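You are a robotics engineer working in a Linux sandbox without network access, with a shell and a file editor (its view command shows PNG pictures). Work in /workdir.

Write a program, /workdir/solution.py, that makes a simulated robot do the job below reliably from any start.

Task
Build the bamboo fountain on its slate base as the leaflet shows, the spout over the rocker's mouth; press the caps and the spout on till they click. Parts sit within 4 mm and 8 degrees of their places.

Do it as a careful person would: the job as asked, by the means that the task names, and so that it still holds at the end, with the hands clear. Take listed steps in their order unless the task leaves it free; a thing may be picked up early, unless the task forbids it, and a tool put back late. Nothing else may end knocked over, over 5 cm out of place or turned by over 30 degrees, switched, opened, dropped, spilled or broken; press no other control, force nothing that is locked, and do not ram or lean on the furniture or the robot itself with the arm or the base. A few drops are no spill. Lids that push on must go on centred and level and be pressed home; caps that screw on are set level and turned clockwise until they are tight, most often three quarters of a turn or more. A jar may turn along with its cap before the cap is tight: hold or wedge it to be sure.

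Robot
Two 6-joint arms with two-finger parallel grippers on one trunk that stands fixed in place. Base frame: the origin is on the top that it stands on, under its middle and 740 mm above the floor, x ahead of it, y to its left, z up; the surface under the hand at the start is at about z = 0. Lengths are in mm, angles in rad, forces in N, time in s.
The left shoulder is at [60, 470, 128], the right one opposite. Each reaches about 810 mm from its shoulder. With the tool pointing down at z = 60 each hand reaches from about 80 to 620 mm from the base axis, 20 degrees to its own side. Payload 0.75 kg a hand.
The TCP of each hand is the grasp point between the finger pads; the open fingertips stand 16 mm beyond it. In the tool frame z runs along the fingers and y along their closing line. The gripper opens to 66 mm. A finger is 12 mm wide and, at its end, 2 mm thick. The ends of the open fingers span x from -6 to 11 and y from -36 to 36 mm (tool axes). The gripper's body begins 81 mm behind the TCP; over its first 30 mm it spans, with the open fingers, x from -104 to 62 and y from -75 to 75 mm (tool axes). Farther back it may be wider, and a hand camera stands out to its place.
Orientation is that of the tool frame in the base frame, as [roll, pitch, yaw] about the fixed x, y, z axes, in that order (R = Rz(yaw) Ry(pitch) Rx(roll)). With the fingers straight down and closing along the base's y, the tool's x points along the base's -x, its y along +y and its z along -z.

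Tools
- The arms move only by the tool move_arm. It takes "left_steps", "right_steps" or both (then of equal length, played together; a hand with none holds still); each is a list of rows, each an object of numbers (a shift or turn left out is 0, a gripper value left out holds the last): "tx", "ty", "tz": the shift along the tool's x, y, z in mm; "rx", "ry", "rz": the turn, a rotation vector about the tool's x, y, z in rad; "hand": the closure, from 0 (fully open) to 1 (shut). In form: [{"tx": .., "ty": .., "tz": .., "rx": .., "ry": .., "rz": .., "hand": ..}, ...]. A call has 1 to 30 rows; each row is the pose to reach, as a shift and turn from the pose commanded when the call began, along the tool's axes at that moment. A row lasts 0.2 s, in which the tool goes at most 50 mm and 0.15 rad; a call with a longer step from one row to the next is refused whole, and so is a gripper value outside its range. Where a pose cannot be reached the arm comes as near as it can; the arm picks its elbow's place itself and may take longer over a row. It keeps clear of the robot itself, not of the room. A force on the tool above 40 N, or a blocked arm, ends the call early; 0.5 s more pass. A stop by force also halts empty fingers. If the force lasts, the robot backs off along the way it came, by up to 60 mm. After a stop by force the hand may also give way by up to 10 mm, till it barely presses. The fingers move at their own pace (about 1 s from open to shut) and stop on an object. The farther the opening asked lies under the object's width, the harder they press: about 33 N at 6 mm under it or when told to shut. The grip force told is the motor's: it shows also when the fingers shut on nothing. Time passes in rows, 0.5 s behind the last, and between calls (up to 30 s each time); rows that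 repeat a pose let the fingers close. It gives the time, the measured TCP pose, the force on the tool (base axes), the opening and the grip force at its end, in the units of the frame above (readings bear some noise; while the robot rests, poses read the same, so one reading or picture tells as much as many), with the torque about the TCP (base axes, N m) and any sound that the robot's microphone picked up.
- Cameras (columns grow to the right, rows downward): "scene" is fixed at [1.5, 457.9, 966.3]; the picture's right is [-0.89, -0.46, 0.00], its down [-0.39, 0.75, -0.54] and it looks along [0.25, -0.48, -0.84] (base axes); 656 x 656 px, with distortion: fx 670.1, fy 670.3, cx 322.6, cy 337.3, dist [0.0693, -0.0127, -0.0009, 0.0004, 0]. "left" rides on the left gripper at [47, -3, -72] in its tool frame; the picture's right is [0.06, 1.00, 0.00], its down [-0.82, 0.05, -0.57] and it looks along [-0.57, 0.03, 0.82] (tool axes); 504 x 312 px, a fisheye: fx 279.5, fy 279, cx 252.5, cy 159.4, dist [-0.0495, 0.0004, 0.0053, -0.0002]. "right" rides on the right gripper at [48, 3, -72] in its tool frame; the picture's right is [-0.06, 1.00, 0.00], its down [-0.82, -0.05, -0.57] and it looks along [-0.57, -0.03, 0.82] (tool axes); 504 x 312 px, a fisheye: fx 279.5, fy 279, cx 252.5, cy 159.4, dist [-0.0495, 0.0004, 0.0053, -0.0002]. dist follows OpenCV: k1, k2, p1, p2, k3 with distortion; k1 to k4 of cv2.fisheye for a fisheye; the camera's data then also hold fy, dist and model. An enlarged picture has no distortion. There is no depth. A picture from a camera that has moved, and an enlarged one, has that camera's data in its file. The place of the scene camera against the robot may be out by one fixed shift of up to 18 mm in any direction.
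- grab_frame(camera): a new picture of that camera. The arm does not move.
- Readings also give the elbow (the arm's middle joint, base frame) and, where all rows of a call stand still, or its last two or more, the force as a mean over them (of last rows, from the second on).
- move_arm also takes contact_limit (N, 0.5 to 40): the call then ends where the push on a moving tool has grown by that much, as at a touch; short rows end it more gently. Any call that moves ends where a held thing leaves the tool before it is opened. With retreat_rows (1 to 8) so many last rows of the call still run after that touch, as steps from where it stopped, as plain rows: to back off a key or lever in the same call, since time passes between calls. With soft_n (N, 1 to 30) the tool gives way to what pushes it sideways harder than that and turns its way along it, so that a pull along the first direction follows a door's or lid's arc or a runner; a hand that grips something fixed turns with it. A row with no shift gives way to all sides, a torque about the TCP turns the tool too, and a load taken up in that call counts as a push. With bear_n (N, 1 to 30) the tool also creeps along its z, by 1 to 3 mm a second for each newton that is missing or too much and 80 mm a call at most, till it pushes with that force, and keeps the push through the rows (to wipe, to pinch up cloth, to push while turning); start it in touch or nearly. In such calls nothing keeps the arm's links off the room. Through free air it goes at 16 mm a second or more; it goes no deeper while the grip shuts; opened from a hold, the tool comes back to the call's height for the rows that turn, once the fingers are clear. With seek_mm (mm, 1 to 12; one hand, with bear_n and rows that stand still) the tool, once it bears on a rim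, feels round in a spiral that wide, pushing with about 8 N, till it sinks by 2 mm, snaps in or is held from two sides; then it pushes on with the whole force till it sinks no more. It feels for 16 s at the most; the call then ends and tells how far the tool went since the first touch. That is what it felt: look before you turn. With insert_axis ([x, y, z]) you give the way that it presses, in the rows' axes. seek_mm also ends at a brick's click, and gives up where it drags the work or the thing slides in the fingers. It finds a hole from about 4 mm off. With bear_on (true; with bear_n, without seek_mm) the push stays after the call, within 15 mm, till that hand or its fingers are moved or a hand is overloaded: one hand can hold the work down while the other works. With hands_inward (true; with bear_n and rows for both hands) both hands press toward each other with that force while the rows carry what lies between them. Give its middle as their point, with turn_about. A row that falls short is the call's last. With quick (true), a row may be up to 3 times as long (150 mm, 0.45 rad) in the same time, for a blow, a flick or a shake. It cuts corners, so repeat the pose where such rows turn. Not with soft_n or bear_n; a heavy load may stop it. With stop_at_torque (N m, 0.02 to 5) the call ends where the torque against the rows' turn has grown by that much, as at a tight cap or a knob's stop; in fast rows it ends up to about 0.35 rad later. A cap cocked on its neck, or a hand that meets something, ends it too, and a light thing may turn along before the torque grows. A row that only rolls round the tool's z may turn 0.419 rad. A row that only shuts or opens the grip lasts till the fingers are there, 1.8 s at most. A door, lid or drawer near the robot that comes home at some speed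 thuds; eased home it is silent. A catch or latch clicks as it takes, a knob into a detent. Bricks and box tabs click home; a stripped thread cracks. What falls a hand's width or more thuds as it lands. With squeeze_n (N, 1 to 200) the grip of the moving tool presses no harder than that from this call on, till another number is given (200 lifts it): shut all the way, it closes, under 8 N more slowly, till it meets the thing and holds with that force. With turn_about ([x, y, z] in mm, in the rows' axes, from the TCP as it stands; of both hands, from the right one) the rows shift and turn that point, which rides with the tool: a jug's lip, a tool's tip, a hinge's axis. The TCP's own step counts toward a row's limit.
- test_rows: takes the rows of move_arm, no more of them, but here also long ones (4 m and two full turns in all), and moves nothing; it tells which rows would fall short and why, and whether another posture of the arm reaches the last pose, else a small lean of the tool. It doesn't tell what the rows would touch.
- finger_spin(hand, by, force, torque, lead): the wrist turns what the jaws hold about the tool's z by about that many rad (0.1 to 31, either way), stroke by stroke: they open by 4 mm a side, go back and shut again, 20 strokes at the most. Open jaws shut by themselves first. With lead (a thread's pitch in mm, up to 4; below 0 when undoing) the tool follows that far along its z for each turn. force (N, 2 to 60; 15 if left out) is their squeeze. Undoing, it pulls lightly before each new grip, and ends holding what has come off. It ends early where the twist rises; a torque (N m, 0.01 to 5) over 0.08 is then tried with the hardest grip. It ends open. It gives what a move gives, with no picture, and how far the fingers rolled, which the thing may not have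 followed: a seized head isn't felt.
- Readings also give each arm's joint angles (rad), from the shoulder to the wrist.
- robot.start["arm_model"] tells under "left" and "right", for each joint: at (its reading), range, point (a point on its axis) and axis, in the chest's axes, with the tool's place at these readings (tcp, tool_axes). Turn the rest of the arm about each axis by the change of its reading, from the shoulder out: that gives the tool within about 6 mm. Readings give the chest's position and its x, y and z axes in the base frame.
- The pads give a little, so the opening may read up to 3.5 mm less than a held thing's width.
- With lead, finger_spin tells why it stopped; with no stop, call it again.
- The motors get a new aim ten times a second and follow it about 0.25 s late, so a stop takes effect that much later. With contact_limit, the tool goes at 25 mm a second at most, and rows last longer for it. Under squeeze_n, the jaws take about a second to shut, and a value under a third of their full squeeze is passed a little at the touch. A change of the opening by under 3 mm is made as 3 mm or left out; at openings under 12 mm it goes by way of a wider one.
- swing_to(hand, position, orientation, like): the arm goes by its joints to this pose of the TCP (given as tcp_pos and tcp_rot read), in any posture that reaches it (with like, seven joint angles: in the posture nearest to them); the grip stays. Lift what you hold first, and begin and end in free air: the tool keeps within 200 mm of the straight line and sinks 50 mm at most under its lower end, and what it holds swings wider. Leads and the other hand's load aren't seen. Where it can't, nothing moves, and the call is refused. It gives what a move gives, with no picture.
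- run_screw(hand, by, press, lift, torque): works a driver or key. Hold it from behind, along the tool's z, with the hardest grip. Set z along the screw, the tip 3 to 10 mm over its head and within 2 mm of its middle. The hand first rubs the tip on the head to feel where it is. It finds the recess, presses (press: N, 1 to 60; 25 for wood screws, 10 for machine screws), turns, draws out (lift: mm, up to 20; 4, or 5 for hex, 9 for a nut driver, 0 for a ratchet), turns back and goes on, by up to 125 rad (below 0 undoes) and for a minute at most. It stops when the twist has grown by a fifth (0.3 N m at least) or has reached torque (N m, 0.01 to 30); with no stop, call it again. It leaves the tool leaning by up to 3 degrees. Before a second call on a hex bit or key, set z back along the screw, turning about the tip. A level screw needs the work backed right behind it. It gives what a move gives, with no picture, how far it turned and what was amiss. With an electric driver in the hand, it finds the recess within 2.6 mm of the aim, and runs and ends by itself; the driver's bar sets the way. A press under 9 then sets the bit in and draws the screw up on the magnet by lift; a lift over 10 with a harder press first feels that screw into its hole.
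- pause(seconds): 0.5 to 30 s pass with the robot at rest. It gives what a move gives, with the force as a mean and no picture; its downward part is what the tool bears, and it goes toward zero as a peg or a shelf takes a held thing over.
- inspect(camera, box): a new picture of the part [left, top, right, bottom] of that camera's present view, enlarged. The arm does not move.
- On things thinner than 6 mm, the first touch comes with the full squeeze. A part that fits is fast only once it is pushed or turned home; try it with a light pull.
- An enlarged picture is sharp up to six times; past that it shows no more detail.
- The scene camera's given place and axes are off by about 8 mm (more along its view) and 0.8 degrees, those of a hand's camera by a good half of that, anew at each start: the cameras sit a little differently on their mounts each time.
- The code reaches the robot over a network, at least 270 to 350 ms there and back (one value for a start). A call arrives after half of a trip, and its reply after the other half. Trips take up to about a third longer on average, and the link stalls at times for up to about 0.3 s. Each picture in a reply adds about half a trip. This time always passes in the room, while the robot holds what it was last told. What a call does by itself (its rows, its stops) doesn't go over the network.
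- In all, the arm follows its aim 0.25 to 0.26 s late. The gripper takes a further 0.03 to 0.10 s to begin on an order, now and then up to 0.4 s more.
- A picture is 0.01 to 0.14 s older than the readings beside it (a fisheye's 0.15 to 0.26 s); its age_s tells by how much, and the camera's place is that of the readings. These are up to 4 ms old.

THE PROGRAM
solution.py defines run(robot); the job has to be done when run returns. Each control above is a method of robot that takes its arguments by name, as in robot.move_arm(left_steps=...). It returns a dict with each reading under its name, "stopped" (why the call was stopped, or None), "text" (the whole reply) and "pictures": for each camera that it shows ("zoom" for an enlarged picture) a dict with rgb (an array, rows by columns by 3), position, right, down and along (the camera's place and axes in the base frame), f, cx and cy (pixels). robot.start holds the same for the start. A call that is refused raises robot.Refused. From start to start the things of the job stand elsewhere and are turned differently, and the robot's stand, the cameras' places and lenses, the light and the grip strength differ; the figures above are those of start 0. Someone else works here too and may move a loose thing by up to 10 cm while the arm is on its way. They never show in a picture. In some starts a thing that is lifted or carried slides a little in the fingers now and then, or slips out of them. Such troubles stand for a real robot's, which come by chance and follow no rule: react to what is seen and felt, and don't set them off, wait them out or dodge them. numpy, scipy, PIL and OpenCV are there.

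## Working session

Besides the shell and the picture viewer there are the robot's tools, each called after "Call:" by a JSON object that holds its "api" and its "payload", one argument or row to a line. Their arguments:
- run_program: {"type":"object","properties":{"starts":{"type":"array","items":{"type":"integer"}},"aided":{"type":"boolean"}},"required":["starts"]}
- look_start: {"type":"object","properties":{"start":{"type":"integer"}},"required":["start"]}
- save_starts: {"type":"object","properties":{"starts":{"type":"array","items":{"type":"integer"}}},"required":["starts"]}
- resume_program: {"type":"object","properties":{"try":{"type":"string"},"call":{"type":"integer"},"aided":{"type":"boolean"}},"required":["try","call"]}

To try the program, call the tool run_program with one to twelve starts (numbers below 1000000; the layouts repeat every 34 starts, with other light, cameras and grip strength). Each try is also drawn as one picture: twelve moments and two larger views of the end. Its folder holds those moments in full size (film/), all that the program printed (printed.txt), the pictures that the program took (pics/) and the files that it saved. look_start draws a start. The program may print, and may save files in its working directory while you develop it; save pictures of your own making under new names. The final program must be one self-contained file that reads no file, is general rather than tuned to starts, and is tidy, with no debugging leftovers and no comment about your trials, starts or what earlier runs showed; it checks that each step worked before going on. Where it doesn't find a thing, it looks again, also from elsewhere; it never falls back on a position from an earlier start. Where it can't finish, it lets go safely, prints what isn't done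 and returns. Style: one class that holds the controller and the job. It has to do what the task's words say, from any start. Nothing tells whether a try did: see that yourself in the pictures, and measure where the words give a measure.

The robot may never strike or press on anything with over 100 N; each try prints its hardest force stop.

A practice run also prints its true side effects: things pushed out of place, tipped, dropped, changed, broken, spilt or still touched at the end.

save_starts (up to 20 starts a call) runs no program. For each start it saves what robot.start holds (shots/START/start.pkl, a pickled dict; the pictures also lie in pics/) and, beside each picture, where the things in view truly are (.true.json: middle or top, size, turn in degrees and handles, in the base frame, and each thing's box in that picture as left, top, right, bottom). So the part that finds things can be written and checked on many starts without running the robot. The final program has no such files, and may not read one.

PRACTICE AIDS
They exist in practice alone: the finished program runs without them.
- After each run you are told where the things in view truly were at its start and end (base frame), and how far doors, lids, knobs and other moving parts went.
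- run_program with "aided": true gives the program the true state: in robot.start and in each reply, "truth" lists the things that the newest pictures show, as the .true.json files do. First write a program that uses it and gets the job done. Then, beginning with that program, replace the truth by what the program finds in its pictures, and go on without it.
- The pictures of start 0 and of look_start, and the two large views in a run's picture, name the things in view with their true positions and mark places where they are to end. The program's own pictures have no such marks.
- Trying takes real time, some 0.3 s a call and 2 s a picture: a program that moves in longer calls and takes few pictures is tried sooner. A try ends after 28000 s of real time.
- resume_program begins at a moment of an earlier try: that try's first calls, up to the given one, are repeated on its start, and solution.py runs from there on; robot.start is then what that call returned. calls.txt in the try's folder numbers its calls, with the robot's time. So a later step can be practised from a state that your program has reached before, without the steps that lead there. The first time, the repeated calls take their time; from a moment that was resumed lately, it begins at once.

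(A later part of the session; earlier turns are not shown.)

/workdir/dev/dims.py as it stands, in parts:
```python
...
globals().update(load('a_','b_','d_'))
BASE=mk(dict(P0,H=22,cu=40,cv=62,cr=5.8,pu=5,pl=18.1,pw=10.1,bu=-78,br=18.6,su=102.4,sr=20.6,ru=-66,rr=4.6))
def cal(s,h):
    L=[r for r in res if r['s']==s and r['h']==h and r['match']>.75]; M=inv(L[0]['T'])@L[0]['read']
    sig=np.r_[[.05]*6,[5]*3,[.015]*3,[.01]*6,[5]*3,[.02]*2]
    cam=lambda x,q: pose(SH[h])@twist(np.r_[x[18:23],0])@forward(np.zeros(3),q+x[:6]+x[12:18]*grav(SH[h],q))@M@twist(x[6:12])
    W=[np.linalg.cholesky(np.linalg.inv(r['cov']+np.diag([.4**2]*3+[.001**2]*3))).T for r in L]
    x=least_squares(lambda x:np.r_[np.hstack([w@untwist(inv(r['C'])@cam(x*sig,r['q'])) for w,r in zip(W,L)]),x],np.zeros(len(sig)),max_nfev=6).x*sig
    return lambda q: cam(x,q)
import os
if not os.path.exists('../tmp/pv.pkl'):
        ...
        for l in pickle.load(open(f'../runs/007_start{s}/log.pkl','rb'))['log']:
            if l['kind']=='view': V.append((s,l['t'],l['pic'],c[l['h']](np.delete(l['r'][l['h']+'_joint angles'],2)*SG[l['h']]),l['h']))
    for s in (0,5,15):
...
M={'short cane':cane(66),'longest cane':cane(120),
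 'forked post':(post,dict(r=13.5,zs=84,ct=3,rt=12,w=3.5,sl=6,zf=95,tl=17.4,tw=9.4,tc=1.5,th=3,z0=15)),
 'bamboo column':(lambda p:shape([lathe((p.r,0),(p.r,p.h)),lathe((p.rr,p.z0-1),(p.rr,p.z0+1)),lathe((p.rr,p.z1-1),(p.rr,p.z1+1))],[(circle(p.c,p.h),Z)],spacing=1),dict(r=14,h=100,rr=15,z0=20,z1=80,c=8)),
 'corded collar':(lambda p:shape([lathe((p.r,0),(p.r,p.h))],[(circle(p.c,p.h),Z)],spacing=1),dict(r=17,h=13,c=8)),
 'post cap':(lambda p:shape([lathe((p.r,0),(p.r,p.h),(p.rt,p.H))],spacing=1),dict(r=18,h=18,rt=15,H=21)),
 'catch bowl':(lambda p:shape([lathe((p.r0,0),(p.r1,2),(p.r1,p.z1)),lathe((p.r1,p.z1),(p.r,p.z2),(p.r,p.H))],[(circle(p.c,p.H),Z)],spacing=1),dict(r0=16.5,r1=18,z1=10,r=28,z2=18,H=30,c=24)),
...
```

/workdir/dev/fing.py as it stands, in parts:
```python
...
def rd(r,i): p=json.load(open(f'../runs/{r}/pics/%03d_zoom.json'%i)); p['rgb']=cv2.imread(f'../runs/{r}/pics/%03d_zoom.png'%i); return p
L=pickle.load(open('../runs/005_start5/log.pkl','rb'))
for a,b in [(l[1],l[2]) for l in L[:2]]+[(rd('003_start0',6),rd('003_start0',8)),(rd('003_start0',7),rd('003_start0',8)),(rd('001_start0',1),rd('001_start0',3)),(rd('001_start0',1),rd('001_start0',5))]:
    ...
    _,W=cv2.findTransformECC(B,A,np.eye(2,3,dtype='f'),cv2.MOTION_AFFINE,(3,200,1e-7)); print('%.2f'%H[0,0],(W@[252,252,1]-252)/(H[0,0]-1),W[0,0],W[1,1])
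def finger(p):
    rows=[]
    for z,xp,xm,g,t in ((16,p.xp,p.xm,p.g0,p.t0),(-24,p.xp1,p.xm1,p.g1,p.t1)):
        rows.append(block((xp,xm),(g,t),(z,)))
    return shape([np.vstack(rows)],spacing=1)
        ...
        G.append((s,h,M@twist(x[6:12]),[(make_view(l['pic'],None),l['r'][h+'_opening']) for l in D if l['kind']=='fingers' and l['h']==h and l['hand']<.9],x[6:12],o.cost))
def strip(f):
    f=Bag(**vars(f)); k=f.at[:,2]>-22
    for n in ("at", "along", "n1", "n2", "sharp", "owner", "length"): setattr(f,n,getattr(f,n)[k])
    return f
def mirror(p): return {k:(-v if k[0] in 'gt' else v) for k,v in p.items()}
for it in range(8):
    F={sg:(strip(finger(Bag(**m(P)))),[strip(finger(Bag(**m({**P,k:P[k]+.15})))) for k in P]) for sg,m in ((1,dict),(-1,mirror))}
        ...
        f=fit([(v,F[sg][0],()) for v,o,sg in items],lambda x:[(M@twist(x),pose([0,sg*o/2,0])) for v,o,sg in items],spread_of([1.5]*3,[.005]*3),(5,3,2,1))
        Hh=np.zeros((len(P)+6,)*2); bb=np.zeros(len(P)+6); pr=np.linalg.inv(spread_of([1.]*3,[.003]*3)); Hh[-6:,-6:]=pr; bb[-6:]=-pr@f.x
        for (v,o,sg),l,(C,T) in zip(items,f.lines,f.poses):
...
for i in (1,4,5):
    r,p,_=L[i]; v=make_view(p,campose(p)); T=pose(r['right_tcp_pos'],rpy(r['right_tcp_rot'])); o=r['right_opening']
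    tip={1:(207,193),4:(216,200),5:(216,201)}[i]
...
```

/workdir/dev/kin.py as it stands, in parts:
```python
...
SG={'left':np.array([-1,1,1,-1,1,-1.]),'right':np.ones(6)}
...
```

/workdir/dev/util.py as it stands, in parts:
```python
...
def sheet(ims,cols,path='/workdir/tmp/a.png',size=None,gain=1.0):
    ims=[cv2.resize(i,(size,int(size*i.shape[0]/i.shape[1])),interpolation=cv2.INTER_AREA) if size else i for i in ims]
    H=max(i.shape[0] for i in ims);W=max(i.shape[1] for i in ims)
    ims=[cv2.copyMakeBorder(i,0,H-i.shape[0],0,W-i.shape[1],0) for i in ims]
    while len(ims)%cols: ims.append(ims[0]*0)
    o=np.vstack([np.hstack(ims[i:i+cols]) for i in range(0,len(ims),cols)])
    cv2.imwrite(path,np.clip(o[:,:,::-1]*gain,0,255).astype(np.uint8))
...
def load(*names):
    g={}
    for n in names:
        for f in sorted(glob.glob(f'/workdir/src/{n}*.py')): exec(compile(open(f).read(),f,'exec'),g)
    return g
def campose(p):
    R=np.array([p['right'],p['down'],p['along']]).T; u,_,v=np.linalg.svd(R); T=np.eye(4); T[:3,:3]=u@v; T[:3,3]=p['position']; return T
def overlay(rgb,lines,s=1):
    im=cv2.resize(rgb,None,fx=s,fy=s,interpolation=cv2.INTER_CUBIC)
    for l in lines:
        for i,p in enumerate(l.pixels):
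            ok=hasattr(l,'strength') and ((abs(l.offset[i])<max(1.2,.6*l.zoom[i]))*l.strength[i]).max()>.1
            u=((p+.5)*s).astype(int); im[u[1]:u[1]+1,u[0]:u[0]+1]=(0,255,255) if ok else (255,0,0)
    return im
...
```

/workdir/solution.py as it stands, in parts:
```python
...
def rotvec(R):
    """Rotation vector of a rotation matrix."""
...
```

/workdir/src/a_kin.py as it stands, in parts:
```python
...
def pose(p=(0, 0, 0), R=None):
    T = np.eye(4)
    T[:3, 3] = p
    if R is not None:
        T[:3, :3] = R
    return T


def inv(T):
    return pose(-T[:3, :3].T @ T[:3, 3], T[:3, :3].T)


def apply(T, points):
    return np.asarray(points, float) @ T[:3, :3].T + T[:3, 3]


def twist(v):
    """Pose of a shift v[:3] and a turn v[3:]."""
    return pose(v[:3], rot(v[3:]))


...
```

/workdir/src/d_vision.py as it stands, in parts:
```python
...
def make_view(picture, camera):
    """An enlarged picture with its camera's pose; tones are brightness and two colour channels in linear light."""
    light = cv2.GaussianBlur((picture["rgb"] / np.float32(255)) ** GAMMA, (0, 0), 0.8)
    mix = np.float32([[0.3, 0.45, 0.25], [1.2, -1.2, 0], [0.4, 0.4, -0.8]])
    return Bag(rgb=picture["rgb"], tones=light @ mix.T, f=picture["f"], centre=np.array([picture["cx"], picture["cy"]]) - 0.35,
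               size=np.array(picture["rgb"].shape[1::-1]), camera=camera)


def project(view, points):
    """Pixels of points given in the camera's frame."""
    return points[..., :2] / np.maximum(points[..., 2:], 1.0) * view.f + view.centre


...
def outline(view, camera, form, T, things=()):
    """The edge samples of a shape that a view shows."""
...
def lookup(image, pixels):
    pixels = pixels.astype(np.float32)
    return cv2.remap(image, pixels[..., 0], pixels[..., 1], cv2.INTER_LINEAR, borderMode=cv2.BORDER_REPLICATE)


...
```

View /workdir/tmp/a.png

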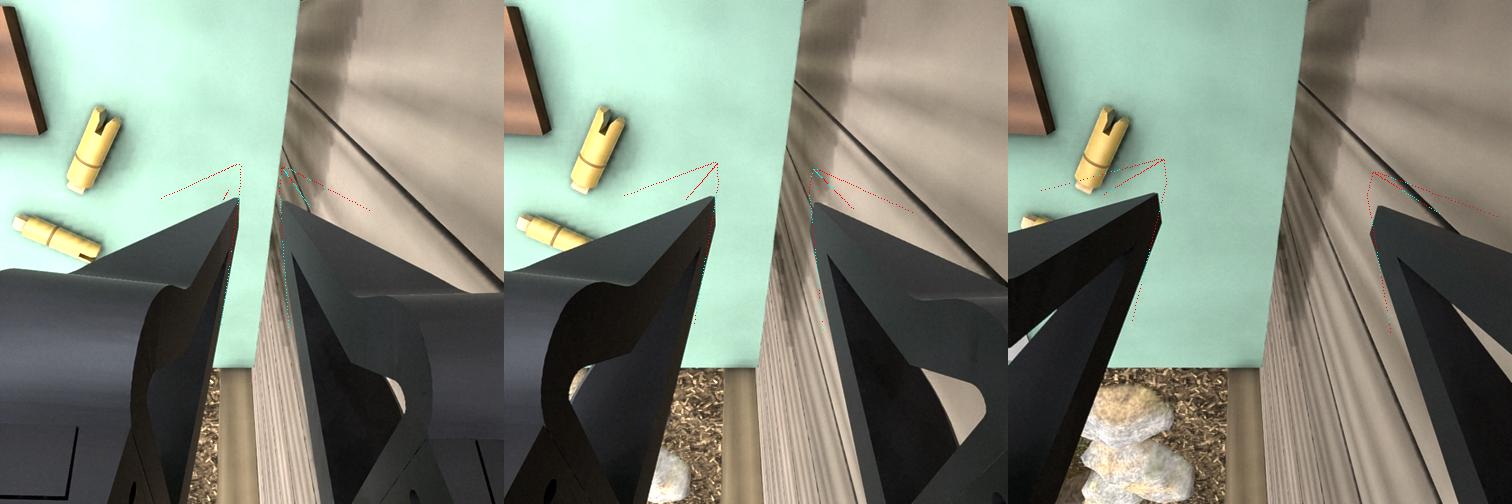

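View /workdir/tmp/b.png

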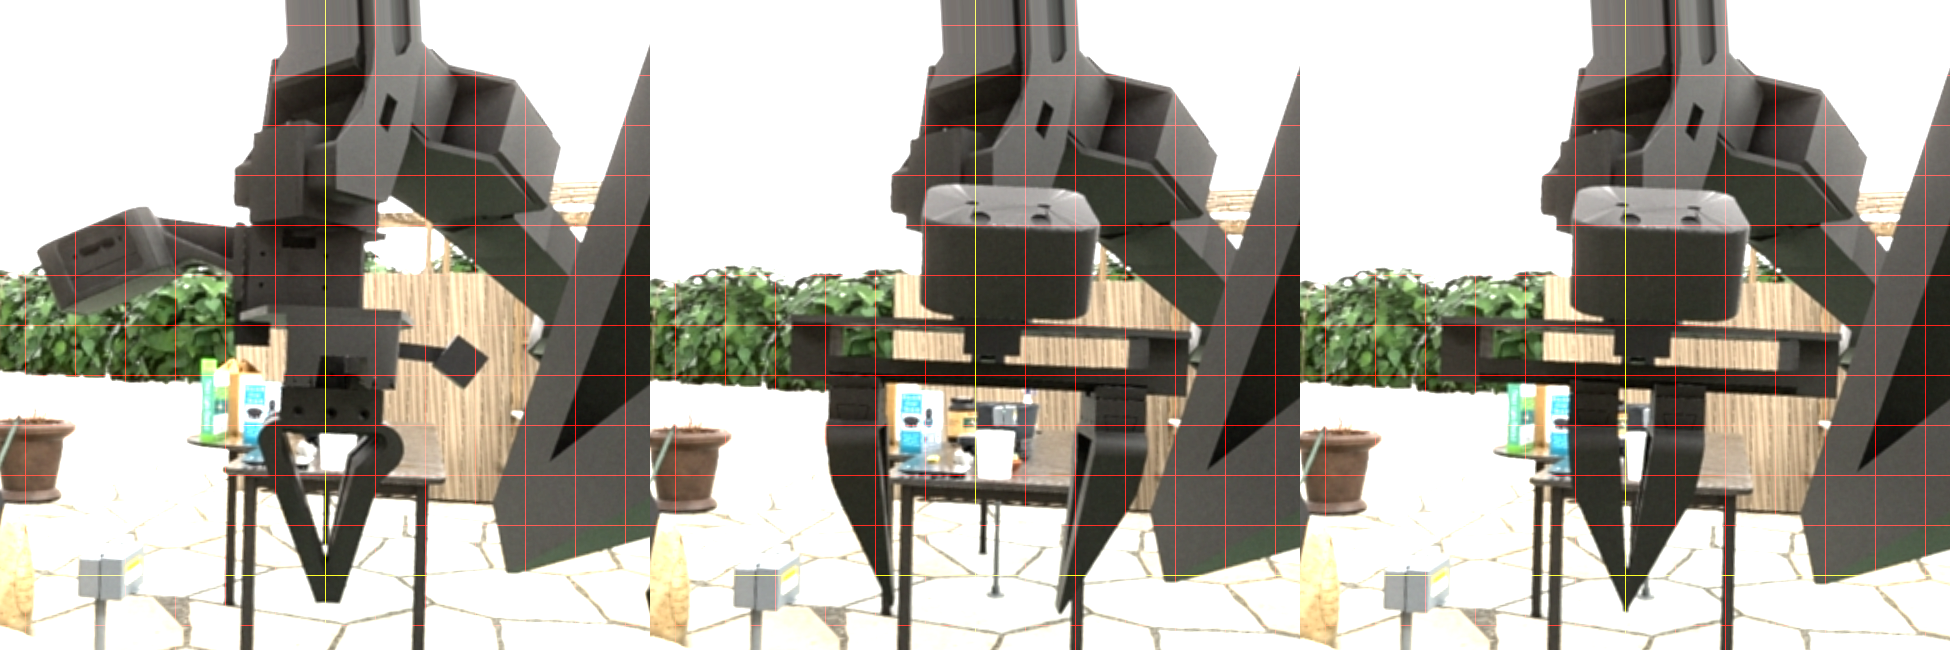

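```bash
cd /workdir/dev; sed -i 's/bb\[-6:\]=-pr@f.x/bb[-6:]=pr@f.x/' fing.py; OMP_NUM_THREADS=1 python3 fing.py | tail -7; rm ../tmp/pv.pkl; sed -i "s/H=22,cu=40,cv=62,cr=5.8,pu=5,pl=18.1,pw=10.1,bu=-78,br=18.6,su=102.4,sr=20.6,ru=-66,rr=4.6/H=22,cu=40,cv=62,cr=6.3,pu=5,pl=18.9,pw=10.9,bu=-78,br=18.8,su=102.4,sr=20.8,ru=-66,rr=5/" dims.py; OMP_NUM_THREADS=1 python3 dims.py | grep -v '^   '
```

```text
0 left 111 [-2.834 -0.531 -6.549 -0.007 -0.002 -0.002] [ 0.487 -0.409  1.078  0.002 -0.004  0.   ] 0.85
0 right 82 [ 0.21   3.121 10.187  0.002  0.001  0.001] [-0.287 -0.235  0.101  0.     0.002  0.002] 0.75
5 left 101 [-1.085  5.088 -5.91  -0.007  0.005  0.001] [ 0.286 -0.095  0.378  0.002 -0.003 -0.   ] 0.75
5 right 93 [ 3.393 -0.721  5.433 -0.004  0.006  0.002] [-0.388 -0.35   1.042  0.001  0.002  0.004] 0.85
15 left 152 [-0.075  1.087  2.071  0.013 -0.008 -0.004] [ 0.141 -0.363  0.72   0.001  0.    -0.003] 0.82
15 right 573 [ -0.12   -2.098 -10.782   0.006   0.006   0.009] [ 0.894 -2.674  4.707  0.001  0.     0.001] 0.8
{'xp': 8.49, 'xm': -0.06, 'g0': -0.11, 't0': 1.52, 'xp1': 16.18, 'xm1': -22.65, 'g1': 4.23, 't1': 19.93}
0 [ -3.843   4.214 -25.972   0.016   0.008   0.006] 0.999999999999556
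5 [-7.735 -7.883 -1.433 -0.017 -0.003 -0.008] 0.9987262501598552
15 [  0.484 -11.029   0.148   0.003  -0.003  -0.002] 0.9994441951898378
short cane 13 0.99 {'rb': 5.31, 'r': 5.86, 'cb': 3.6, 'ct': 2.67, 'rt': 4.31, 'rr': 8.45, 'z0': 39.31, 'z1': 41.43}
longest cane 13 0.79 {'rb': 3.98, 'r': 5.96, 'cb': 4.56, 'ct': 3.05, 'rt': 3.86, 'rr': 8.49, 'z0': 38.12, 'z1': 40.16}
forked post 16 0.99 {'r': 13.99, 'zs': 84.1, 'ct': 1.31, 'rt': 12.32, 'w': 3.59, 'sl': 4.92, 'zf': 96.94, 'tl': 17.93, 'tw': 10.04, 'tc': 1.86, 'th': 3.02, 'z0': 15.0}
bamboo column 8 0.99 {'r': 14.92, 'h': 100.02, 'rr': 15.31, 'z0': 21.15, 'z1': 81.19, 'c': 8.74}
corded collar 8 0.92 {'r': 17.73, 'h': 12.73, 'c': 7.71}
post cap 26 1.00 {'r': 17.78, 'h': 18.33, 'rt': 15.03, 'H': 21.26}
catch bowl 13 0.99 {'r0': 16.95, 'r1': 18.4, 'z1': 8.85, 'r': 27.92, 'z2': 15.58, 'H': 29.63, 'c': 24.37}
knocking stone 8 0.93 {'r0': 17.06, 'r1': 19.7, 'r2': 19.63, 'r3': 19.47, 'r4': 17.83, 'r5': 15.23, 'r6': 5.0}
fence rail 8 0.98 {'l': 53.96, 'w': 11.95, 'h': 11.95, 'c': 7.06}
bamboo rocker 3 0.95 {'r': 15.0, 'a': 78.97, 'b': 103.5, 'sl': 13.55, 'm': 63.62, 'dz': -0.12, 'ar': 2.76, 'al': 46.74, 'cr': 5.71, 'cl': 19.27}
bamboo spout 3 0.79 {'r': 14.11, 'h': 41.25, 'rt': 11.79, 'H': 43.81, 'nr': 6.55, 'nl': 55.01, 'na': 14.88, 'nz': 28.43, 'rr': 14.35, 'z0': 36.4}
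```

```bash
cd /workdir/dev; cat > fing2.py <<'E'
from kin import *
globals().update(load('a_','b_','d_'))
src=open('fing.py').read(); exec(src[src.index('def finger'):src.index('P=dict')]); exec(src[src.index('def strip'):src.index('for it in range(8)')])
src=open('dims.py').read(); exec(src[src.index('def cal'):src.index('import os')].replace('return lambda q: cam(x,q)','return (lambda q: cam(x,q)),M@twist(x[6:12])'))
cl,_=cal(5,'left'); cr,Mr=cal(5,'right')
P={'xp': 8.49, 'xm': -0.06, 'g0': -0.11, 't0': 1.52, 'xp1': 16.18, 'xm1': -22.65, 'g1': 4.23, 't1': 19.93}
F={sg:strip(finger(Bag(**m(P)))) for sg,m in ((1,dict),(-1,mirror))}
L=pickle.load(open('../runs/005_start5/log.pkl','rb')); out=[]
for i in (1,9,5):
    r,p,_=L[i]; v=make_view(p,None); q=lambda h:np.delete(r[h+'_joint angles'],2)*SG[h]; C=cl(q('left')); T=cr(q('right'))@inv(Mr); o=r['right_opening']
    g=np.mgrid[-150:30:.3,-110:80:.3]; pts=np.stack([g[1],0*g[0],g[0]] if i!=5 else [0*g[0],g[1],g[0]],-1)
    im=lookup(overlay(np.clip(v.rgb*2.,0,255).astype('uint8'),[outline(v,C,F[sg],T@pose([0,sg*o/2,0])) for sg in F]),project(v,apply(inv(C)@T,pts)))
    im[abs((g[0]+10)%20-10)<.16]=(0,0,255); im[abs((g[1]+10)%20-10)<.16]=(0,0,255); im[abs(g).min(0)<.16]=(255,255,0); out.append(im)
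sheet(out,3)
E
OMP_NUM_THREADS=1 python3 fing2.py
```

```text
(no output)
```

View /workdir/tmp/a.png

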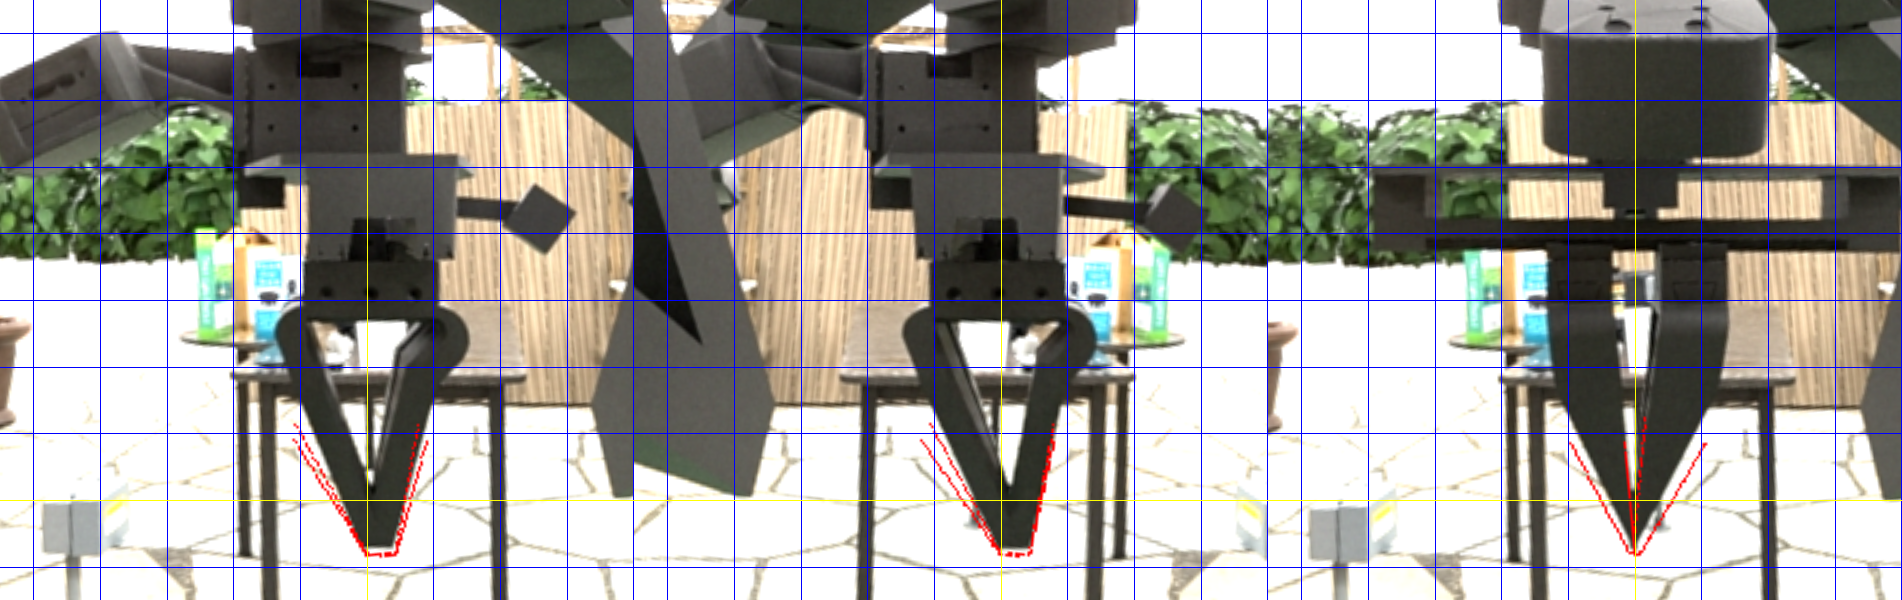

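```bash
cd /workdir
cd dev; cat > col.py <<'E'
from kin import *
import json,collections
S=collections.defaultdict(list)
def feat(c): l=np.log(np.asarray(c,float)+6); return np.stack([l[...,0]-l[...,1],l[...,2]-l[...,1],l[...,1]],-1)
for s in range(20):
    p=pickle.load(open(f'../shots/{s}/start.pkl','rb'))['pictures']['scene']; im=cv2.blur(p['rgb'],(2,2)); C=inv(campose(p))
    pr=lambda P: np.clip(cv2.projectPoints(np.array(P,float),rotvec(C),C[:3,3],np.array([[p['f'],0,p['cx']],[0,p['fy'],p['cy']],[0,0,1]]),np.array(p['dist']))[0].reshape(-1,2).astype(int),0,655)
    u=pr([[x,y,0] for x in range(50,550,20) for y in range(-450,450,20)]); F=feat(im[u[:,1],u[:,0]]); F=F[(F[:,0]<-.1)&(F[:,1]<0)]; t0=np.median(F,0); S['abs table'].append(t0); S['table']+=list(F-t0)
    for t in json.load(open(f'../shots/{s}/pics/000_scene.true.json'))['things']:
        a,b,c,d=t['box']; F=feat(im[b:d,a:c]).reshape(-1,3)-t0; F=F[np.hypot(F[:,0],F[:,1])>.14]
        if len(F)>8: S[t['name']].append(np.median(F,0))
for k,v in S.items(): v=np.array(v); print('%-16s'%k,np.percentile(v,15,0),np.median(v,0),np.percentile(v,85,0))
for s in (0,5,15):
    for h in SG:
        T=[]
        for r in res:
            if r['s']==s and r['h']==h and not r['k']: F=feat(r['pic']['rgb'][:200:4,::4]).reshape(-1,3); T.append(np.median(F[(F[:,0]<-.1)&(F[:,1]<0)],0))
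        print(s,h,np.median(T,0),np.std(T,0))
E
python3 col.py
```

```text
Traceback (most recent call last):
  File "/workdir/dev/col.py", line 10, in <module>
    a,b,c,d=t['box']; F=feat(im[b:d,a:c]).reshape(-1,3)-t0; F=F[np.hypot(F[:,0],F[:,1])>.14]
            ~^^^^^^^
KeyError: 'box'
```

```bash
cd /workdir && ls -R src dev | head -50 && cat src/a_kin.py src/b_solid.py src/d_vision.py
```

```text
dev:
col.py
dims.py
exp1.py
exp2.py
exp3.py
exp4.py
fing.py
fing2.py
fitbase.py
fitbase2.py
k2.py
k3.py
k4.py
kin.py
util.py

src:
a_kin.py
b_solid.py
d_vision.py
import itertools
from types import SimpleNamespace as Bag

import cv2
import numpy as np
from scipy.spatial import ConvexHull

# ---------------------------------------------------------------- rigid motions

X, Y, Z = np.eye(3)


def unit(v):
    return np.asarray(v, float) / max(np.linalg.norm(v), 1e-12)


def rot(vector):
    """Rotation matrix of a rotation vector."""
    return cv2.Rodrigues(np.asarray(vector, float))[0]


def rotvec(R):
    """Rotation vector of a rotation matrix."""
    s = 0.5 * np.array([R[2, 1] - R[1, 2], R[0, 2] - R[2, 0], R[1, 0] - R[0, 1]])
    sine, cosine = np.linalg.norm(s), (R[0, 0] + R[1, 1] + R[2, 2] - 1) / 2
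    if cosine < -0.99:
        return cv2.Rodrigues(np.ascontiguousarray(R[:3, :3]))[0].ravel()
    return s if sine < 1e-9 else s * np.arctan2(sine, cosine) / sine


def pose(p=(0, 0, 0), R=None):
    T = np.eye(4)
    T[:3, 3] = p
    if R is not None:
        T[:3, :3] = R
    return T


def inv(T):
    return pose(-T[:3, :3].T @ T[:3, 3], T[:3, :3].T)


def apply(T, points):
    return np.asarray(points, float) @ T[:3, :3].T + T[:3, 3]


def twist(v):
    """Pose of a shift v[:3] and a turn v[3:]."""
    return pose(v[:3], rot(v[3:]))


def untwist(T):
    return np.concatenate([T[:3, 3], rotvec(T)])


def raised(T, height):
    return pose(height * Z) @ T


def wrap(angle):
    return (angle + np.pi) % (2 * np.pi) - np.pi


def angle_between(a, b):
    return np.arccos(np.clip(unit(a) @ unit(b), -1, 1))


def leaning(heading, lean):
    """Tool axes for fingers that point down, swung by lean toward the heading."""
    return rot(heading * Z) @ rot((np.pi - lean) * Y)


# ---------------------------------------------------------------- arm kinematics

UPPER_ARM, UPPER_BEND = np.hypot(60, 300), np.arctan2(60, 300)
FOREARM, HAND = 300.0, 199.7
JOINT_LOW = np.array([-3.054, -1.815, 0.035, -3.054, -1.832, -3.054])
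JOINT_HIGH = np.array([3.054, 1.221, 3.106, 3.054, 2.199, 3.054])
FLANGE = np.array([[0.0, 0, 1], [0, 1, 0], [-1, 0, 0]])


def chain(shoulder, q):
    """Tool pose, elbow, wrist and the six joint axes at the joint angles q."""
    base = rot(q[0] * Z)
    elbow = shoulder + UPPER_ARM * base @ [np.sin(q[1] + UPPER_BEND), 0, np.cos(q[1] + UPPER_BEND)]
    fore = base @ rot((q[1] + q[2] - np.pi / 2) * Y) @ rot(q[3] * X)
    wrist = elbow + FOREARM * fore[:, 0]
    hand = fore @ rot(q[4] * Y) @ rot(q[5] * X)
    axes = np.array([Z, base[:, 1], base[:, 1], fore[:, 0], fore[:, 1], hand[:, 0]])
    return pose(wrist + HAND * hand[:, 0], hand @ FLANGE), elbow, wrist, axes


def forward(shoulder, q):
    return chain(shoulder, q)[0]


def jacobian(shoulder, q):
    T, elbow, wrist, axes = chain(shoulder, q)
    pivots = np.array([shoulder, shoulder, elbow, wrist, wrist, wrist])
    return np.vstack([np.cross(axes, T[:3, 3] - pivots).T, axes.T])


def backward(shoulder, T):
    """Joint angles (elbow up, wrist bent forward) for a tool pose, or None out of reach."""
    w = T[:3, 3] - HAND * T[:3, 2] - shoulder
    reach = np.linalg.norm(w)
    bend = (reach ** 2 - UPPER_ARM ** 2 - FOREARM ** 2) / (2 * UPPER_ARM * FOREARM)
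    if abs(bend) >= 1:
        return None
    bend = np.arccos(bend)
    inner = np.arctan2(FOREARM * np.sin(bend), UPPER_ARM + FOREARM * np.cos(bend))
    q0 = np.arctan2(w[1], w[0])
    q1 = np.arctan2(np.hypot(w[0], w[1]), w[2]) - inner - UPPER_BEND
    q2 = bend + UPPER_BEND
    M = (rot(q0 * Z) @ rot((q1 + q2 - np.pi / 2) * Y)).T @ T[:3, :3] @ FLANGE.T
    return np.array([q0, q1, q2, np.arctan2(M[1, 0], -M[2, 0]),
                     np.arccos(np.clip(M[0, 0], -1, 1)), np.arctan2(M[0, 1], M[0, 2])])


# ---------------------------------------------------------------- shapes

def circle(radius, z=0.0, x=0.0, y=0.0, count=40):
    a = np.arange(count) * 2 * np.pi / count
    return np.stack([x + radius * np.cos(a), y + radius * np.sin(a), np.full(count, float(z))], 1)


def oblong(length, width, z, x=0.0, y=0.0):
    return np.array([[x + i * length / 2, y + j * width / 2, z] for i, j in ((1, 1), (-1, 1), (-1, -1), (1, -1))])


def lathe(*profile):
    """Corner points of a convex body of revolution, from its (radius, height) pairs."""
    return np.vstack([circle(r, z) for r, z in profile])


def block(xs, ys, zs):
    return np.array(list(itertools.product(xs, ys, zs)), float)


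def cut(points, normal, through):
    """Corner points of what is left of a convex body behind a plane."""
    side = (points - through) @ unit(normal)
    faces = ConvexHull(points).simplices
    a, b = faces.ravel(), np.roll(faces, 1, 1).ravel()
    crossing = side[a] * side[b] < 0
    a, b = a[crossing], b[crossing]
    share = (side[a] / (side[a] - side[b]))[:, None]
    return np.vstack([points[side <= 0], points[a] + share * (points[b] - points[a])])


def shape(bodies, marks=(), colour=None, spacing=2.0):
    """A union of convex bodies, with sampled edges. A mark is a closed line on a face and its normal."""
    solids, edges = [], []
    for index, points in enumerate(bodies):
        hull = ConvexHull(points)
        normals = hull.equations[:, :3]
        for face, others in enumerate(hull.neighbors):
            for corner, other in enumerate(others):
                cosine = normals[face] @ normals[other]
                if other > face and cosine < 0.99999:
                    a, b = points[np.delete(hull.simplices[face], corner)]
                    edges.append((a, b, normals[face], normals[other], cosine < 0.4, index))
        centre = (points.max(0) + points.min(0)) / 2
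        solids.append(Bag(points=points[hull.vertices], planes=np.unique(hull.equations.round(4), axis=0),
                          centre=centre, radius=np.linalg.norm(points - centre, axis=1).max()))
    for line, normal in marks:
        edges += [(a, b, normal, normal, True, -1) for a, b in zip(line, np.roll(line, -1, 0))]
    samples = []
    for a, b, n1, n2, sharp, index in edges:
        length = np.linalg.norm(b - a)
        count = max(1, round(length / spacing))
        samples += [(a + (b - a) * (k + 0.5) / count, (b - a) / max(length, 1e-9), n1, n2, sharp, index, length / count)
                    for k in range(count)]
    fields = dict(zip(("at", "along", "n1", "n2", "sharp", "owner", "length"), map(np.array, zip(*samples))))
    points = np.vstack([s.points for s in solids])
    centre = (points.max(0) + points.min(0)) / 2
    return Bag(solids=solids, colour=colour, points=points, centre=centre,
               radius=np.linalg.norm(points - centre, axis=1).max(), **fields)


def pierce(solid, eye, rays, grow=0.0):
    """Where each ray from the eye enters a solid, in ray lengths; infinite where it misses."""
    entry = np.full(len(rays), np.inf)
    to_centre = solid.centre - eye
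    miss = to_centre @ to_centre - np.maximum(rays @ to_centre, 0) ** 2 / (rays ** 2).sum(1)
    near = np.flatnonzero(miss < (solid.radius + 2 * abs(grow)) ** 2)
    if len(near):
        slope = rays[near] @ solid.planes[:, :3].T + 1e-12
        t = (grow - solid.planes[:, :3] @ eye - solid.planes[:, 3]) / slope
        first, last = np.where(slope < 0, t, -np.inf).max(1), np.where(slope > 0, t, np.inf).min(1)
        entry[near] = np.where((first < last) & (first > 0), first, np.inf)
    return entry


# ---------------------------------------------------------------- fitting shapes to pictures

GAMMA = 2.0


def make_view(picture, camera):
    """An enlarged picture with its camera's pose; tones are brightness and two colour channels in linear light."""
    light = cv2.GaussianBlur((picture["rgb"] / np.float32(255)) ** GAMMA, (0, 0), 0.8)
    mix = np.float32([[0.3, 0.45, 0.25], [1.2, -1.2, 0], [0.4, 0.4, -0.8]])
    return Bag(rgb=picture["rgb"], tones=light @ mix.T, f=picture["f"], centre=np.array([picture["cx"], picture["cy"]]) - 0.35,
               size=np.array(picture["rgb"].shape[1::-1]), camera=camera)


def project(view, points):
    """Pixels of points given in the camera's frame."""
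    return points[..., :2] / np.maximum(points[..., 2:], 1.0) * view.f + view.centre


def hidden(points, eye, things):
    """Which points lie behind one of the things, each given as (shape, pose, margin)."""
    behind = np.zeros(len(points), bool)
    for form, T, margin in things:
        rays, origin = (points - eye) @ T[:3, :3], apply(inv(T), eye)
        to_centre = form.centre - origin
        miss = to_centre @ to_centre - (rays @ to_centre) ** 2 / (rays ** 2).sum(1)
        if (miss < (form.radius + margin) ** 2).any():
            for solid in form.solids:
                behind |= pierce(solid, origin, rays, margin) < 1
    return behind


def outline(view, camera, form, T, things=()):
    """The edge samples of a shape that a view shows."""
    M = inv(camera) @ T
    eye = inv(M)[:3, 3]
    rays = form.at - eye
    f1, f2 = -(rays * form.n1).sum(1), -(rays * form.n2).sum(1)
    rim = (f1 > 0) != (f2 > 0)
    slant = np.minimum(f1, f2) / np.linalg.norm(rays, axis=1)
    keep = np.flatnonzero(rim | (form.sharp & (slant > 0.12)))
    local = apply(M, form.at[keep])
    pixels = project(view, local)
    keep = keep[(local[:, 2] > 15) & (pixels > 4).all(1) & (pixels < view.size - 5).all(1)]
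    covered, backed = np.zeros((2, len(keep)), bool)
    for index, solid in enumerate(form.solids):
        entry = np.where(form.owner[keep] == index, np.inf, pierce(solid, eye, rays[keep], -0.03))
        covered |= entry < 1
        backed |= np.isfinite(entry)
    whole = (~covered).sum()
    covered |= hidden(apply(T, form.at[keep]), camera[:3, 3], things)
    keep, backed = keep[~covered], backed[~covered]
    at = form.at[keep]
    local = apply(M, at)
    pixels = project(view, local)
    tangent = (project(view, apply(M, at + 0.1 * form.along[keep])) - pixels) * 10
    scale = np.linalg.norm(tangent, axis=1) + 1e-9
    normal = tangent[:, ::-1] * [1, -1] / scale[:, None]
    outward = project(view, apply(M, at + 0.1 * (form.n1[keep] + form.n2[keep]))) - pixels
    normal[(normal * outward).sum(1) < 0] *= -1
    return Bag(at=at, pixels=pixels, normal=normal, outer=rim[keep] & ~backed, mark=form.owner[keep] < 0,
               span=scale * form.length[keep], zoom=view.f / np.maximum(local[:, 2], 1), index=keep,
               shown=len(keep) / max(whole, 1))


def lookup(image, pixels):
    pixels = pixels.astype(np.float32)
    return cv2.remap(image, pixels[..., 0], pixels[..., 1], cv2.INTER_LINEAR, borderMode=cv2.BORDER_REPLICATE)


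def find_edges(view, line, reach, colour):
    """Adds to an outline the picture's edges across each sample: their offsets and strengths."""
    step = max(0.5, reach / 40)
    offsets = np.arange(-reach - 2, reach + 2.01, step)
    across = line.pixels[:, None] + offsets[None, :, None] * line.normal[:, None]
    beside = line.normal[:, None, ::-1] * [1.2, -1.2]
    profile = sum(lookup(view.tones, across + k * beside) for k in (-1, 0, 1)) / 3
    slope = np.linalg.norm(profile[:, 2:] - profile[:, :-2], axis=2) / (2 * step)
    slope = cv2.GaussianBlur(slope, (5, 1), 0.5 / step)
    left, mid, right = slope[:, :-2], slope[:, 1:-1], slope[:, 2:]
    contrast = mid / (profile[:, 2:-2, 0] + 0.01) ** 0.8
    strength = np.where((mid > left) & (mid >= right) & (contrast > 0.03), contrast ** 2 / (contrast ** 2 + 0.08 ** 2), 0)
    if colour and hasattr(view, "balance"):
        likeness = colour_map(view, colour)
        shift = 2.5 * line.normal[:, None]
        inside, outside = (lookup(likeness, across[:, 2:-2] + k * shift) for k in (-1, 1))
        strength = strength * np.where(line.outer[:, None], (0.15 + 0.85 * inside) * (1 - 0.75 * outside), 0.7)
    place = offsets[2:-2] + step * 0.5 * (left - right) / np.minimum(left - 2 * mid + right, -1e-9)
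    best = np.argsort(-strength, axis=1)[:, :4]
    line.strength = np.take_along_axis(strength, best, 1)
    line.offset = np.where(line.strength > 0, np.take_along_axis(place, best, 1), 0)


def fit(pairs, poses, spread, reaches, start=None):
    """Fits parameters so that shapes' edges meet the edges in pictures.

    pairs lists (view, shape, things that may hide it); poses(x) gives a (camera pose, shape pose) for each;
    spread is the prior covariance of x about zero; reaches are the search widths in mm, round by round."""
    prior = np.linalg.inv(spread)
    x = np.zeros(len(prior)) if start is None else np.array(start, float)
    steps = 1e-3 * np.sqrt(np.diag(spread))

    def relative(values):
        return [inv(camera) @ T for camera, T in poses(values)]

    for reach in reaches:
        lines = [outline(view, camera, form, T, things) for (view, form, things), (camera, T) in zip(pairs, poses(x))]
        undo = [inv(M) for M in relative(x)]
        rates = np.array([[untwist(M @ U) / h for M, U in zip(relative(x + h * e), undo)]
                          for h, e in zip(steps, np.eye(len(x)))])
        for (view, form, _), line in zip(pairs, lines):
            line.match = line.seen = 0.0
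            if len(line.at):
                line.reach = np.clip(reach * np.median(line.zoom), 3, 70)
                find_edges(view, line, line.reach, form.colour)
        for width in (0.6, 0.45, 0.35, 0.27, 0.22):
            information, pull = prior.copy(), -prior @ x
            for k, ((view, _, _), line, M) in enumerate(zip(pairs, lines, relative(x))):
                if not len(line.at):
                    continue
                local = apply(M, line.at)
                depth = np.maximum(local[:, 2:], 10)
                gaps = line.offset - ((project(view, local) - line.pixels) * line.normal).sum(1)[:, None]
                blur = max(width * line.reach, 0.7)
                votes = line.strength * np.exp(-0.5 * (gaps / blur) ** 2)
                total = votes.sum(1)
                line.gap = (votes * gaps).sum(1) / (total + 1e-9)
                trust = total / (total + 0.25) * np.where(line.outer | line.mark, 1, 0.3)
                error = 0.3 ** 2 + (0.15 * line.zoom) ** 2 + (0.25 * blur) ** 2
                line.weight = trust * line.span / np.maximum(12, 8 * line.zoom) / error
                push = np.hstack([line.normal, -(line.normal * local[:, :2]).sum(1)[:, None] / depth]) * view.f / depth
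                J = np.hstack([push, np.cross(local, push)]) @ rates[:, k].T
                information += J.T @ (J * line.weight[:, None])
                pull += J.T @ (line.weight * line.gap)
                near = np.abs(gaps) < np.maximum(1.2, 0.6 * line.zoom)[:, None]
                counted = line.span * (line.outer | line.mark)
                line.seen = (counted / line.zoom).sum()
                line.match = counted @ np.minimum((line.strength * near).max(1) / 0.2, 1) / (counted.sum() + 1e-9)
            x += np.linalg.solve(information, pull)
    return Bag(x=x, spread=np.linalg.inv(information), lines=lines, poses=poses(x), strain=np.sqrt(x @ prior @ x))


def spread_of(*deviations):
    return np.diag(np.hstack(deviations).astype(float) ** 2)
```

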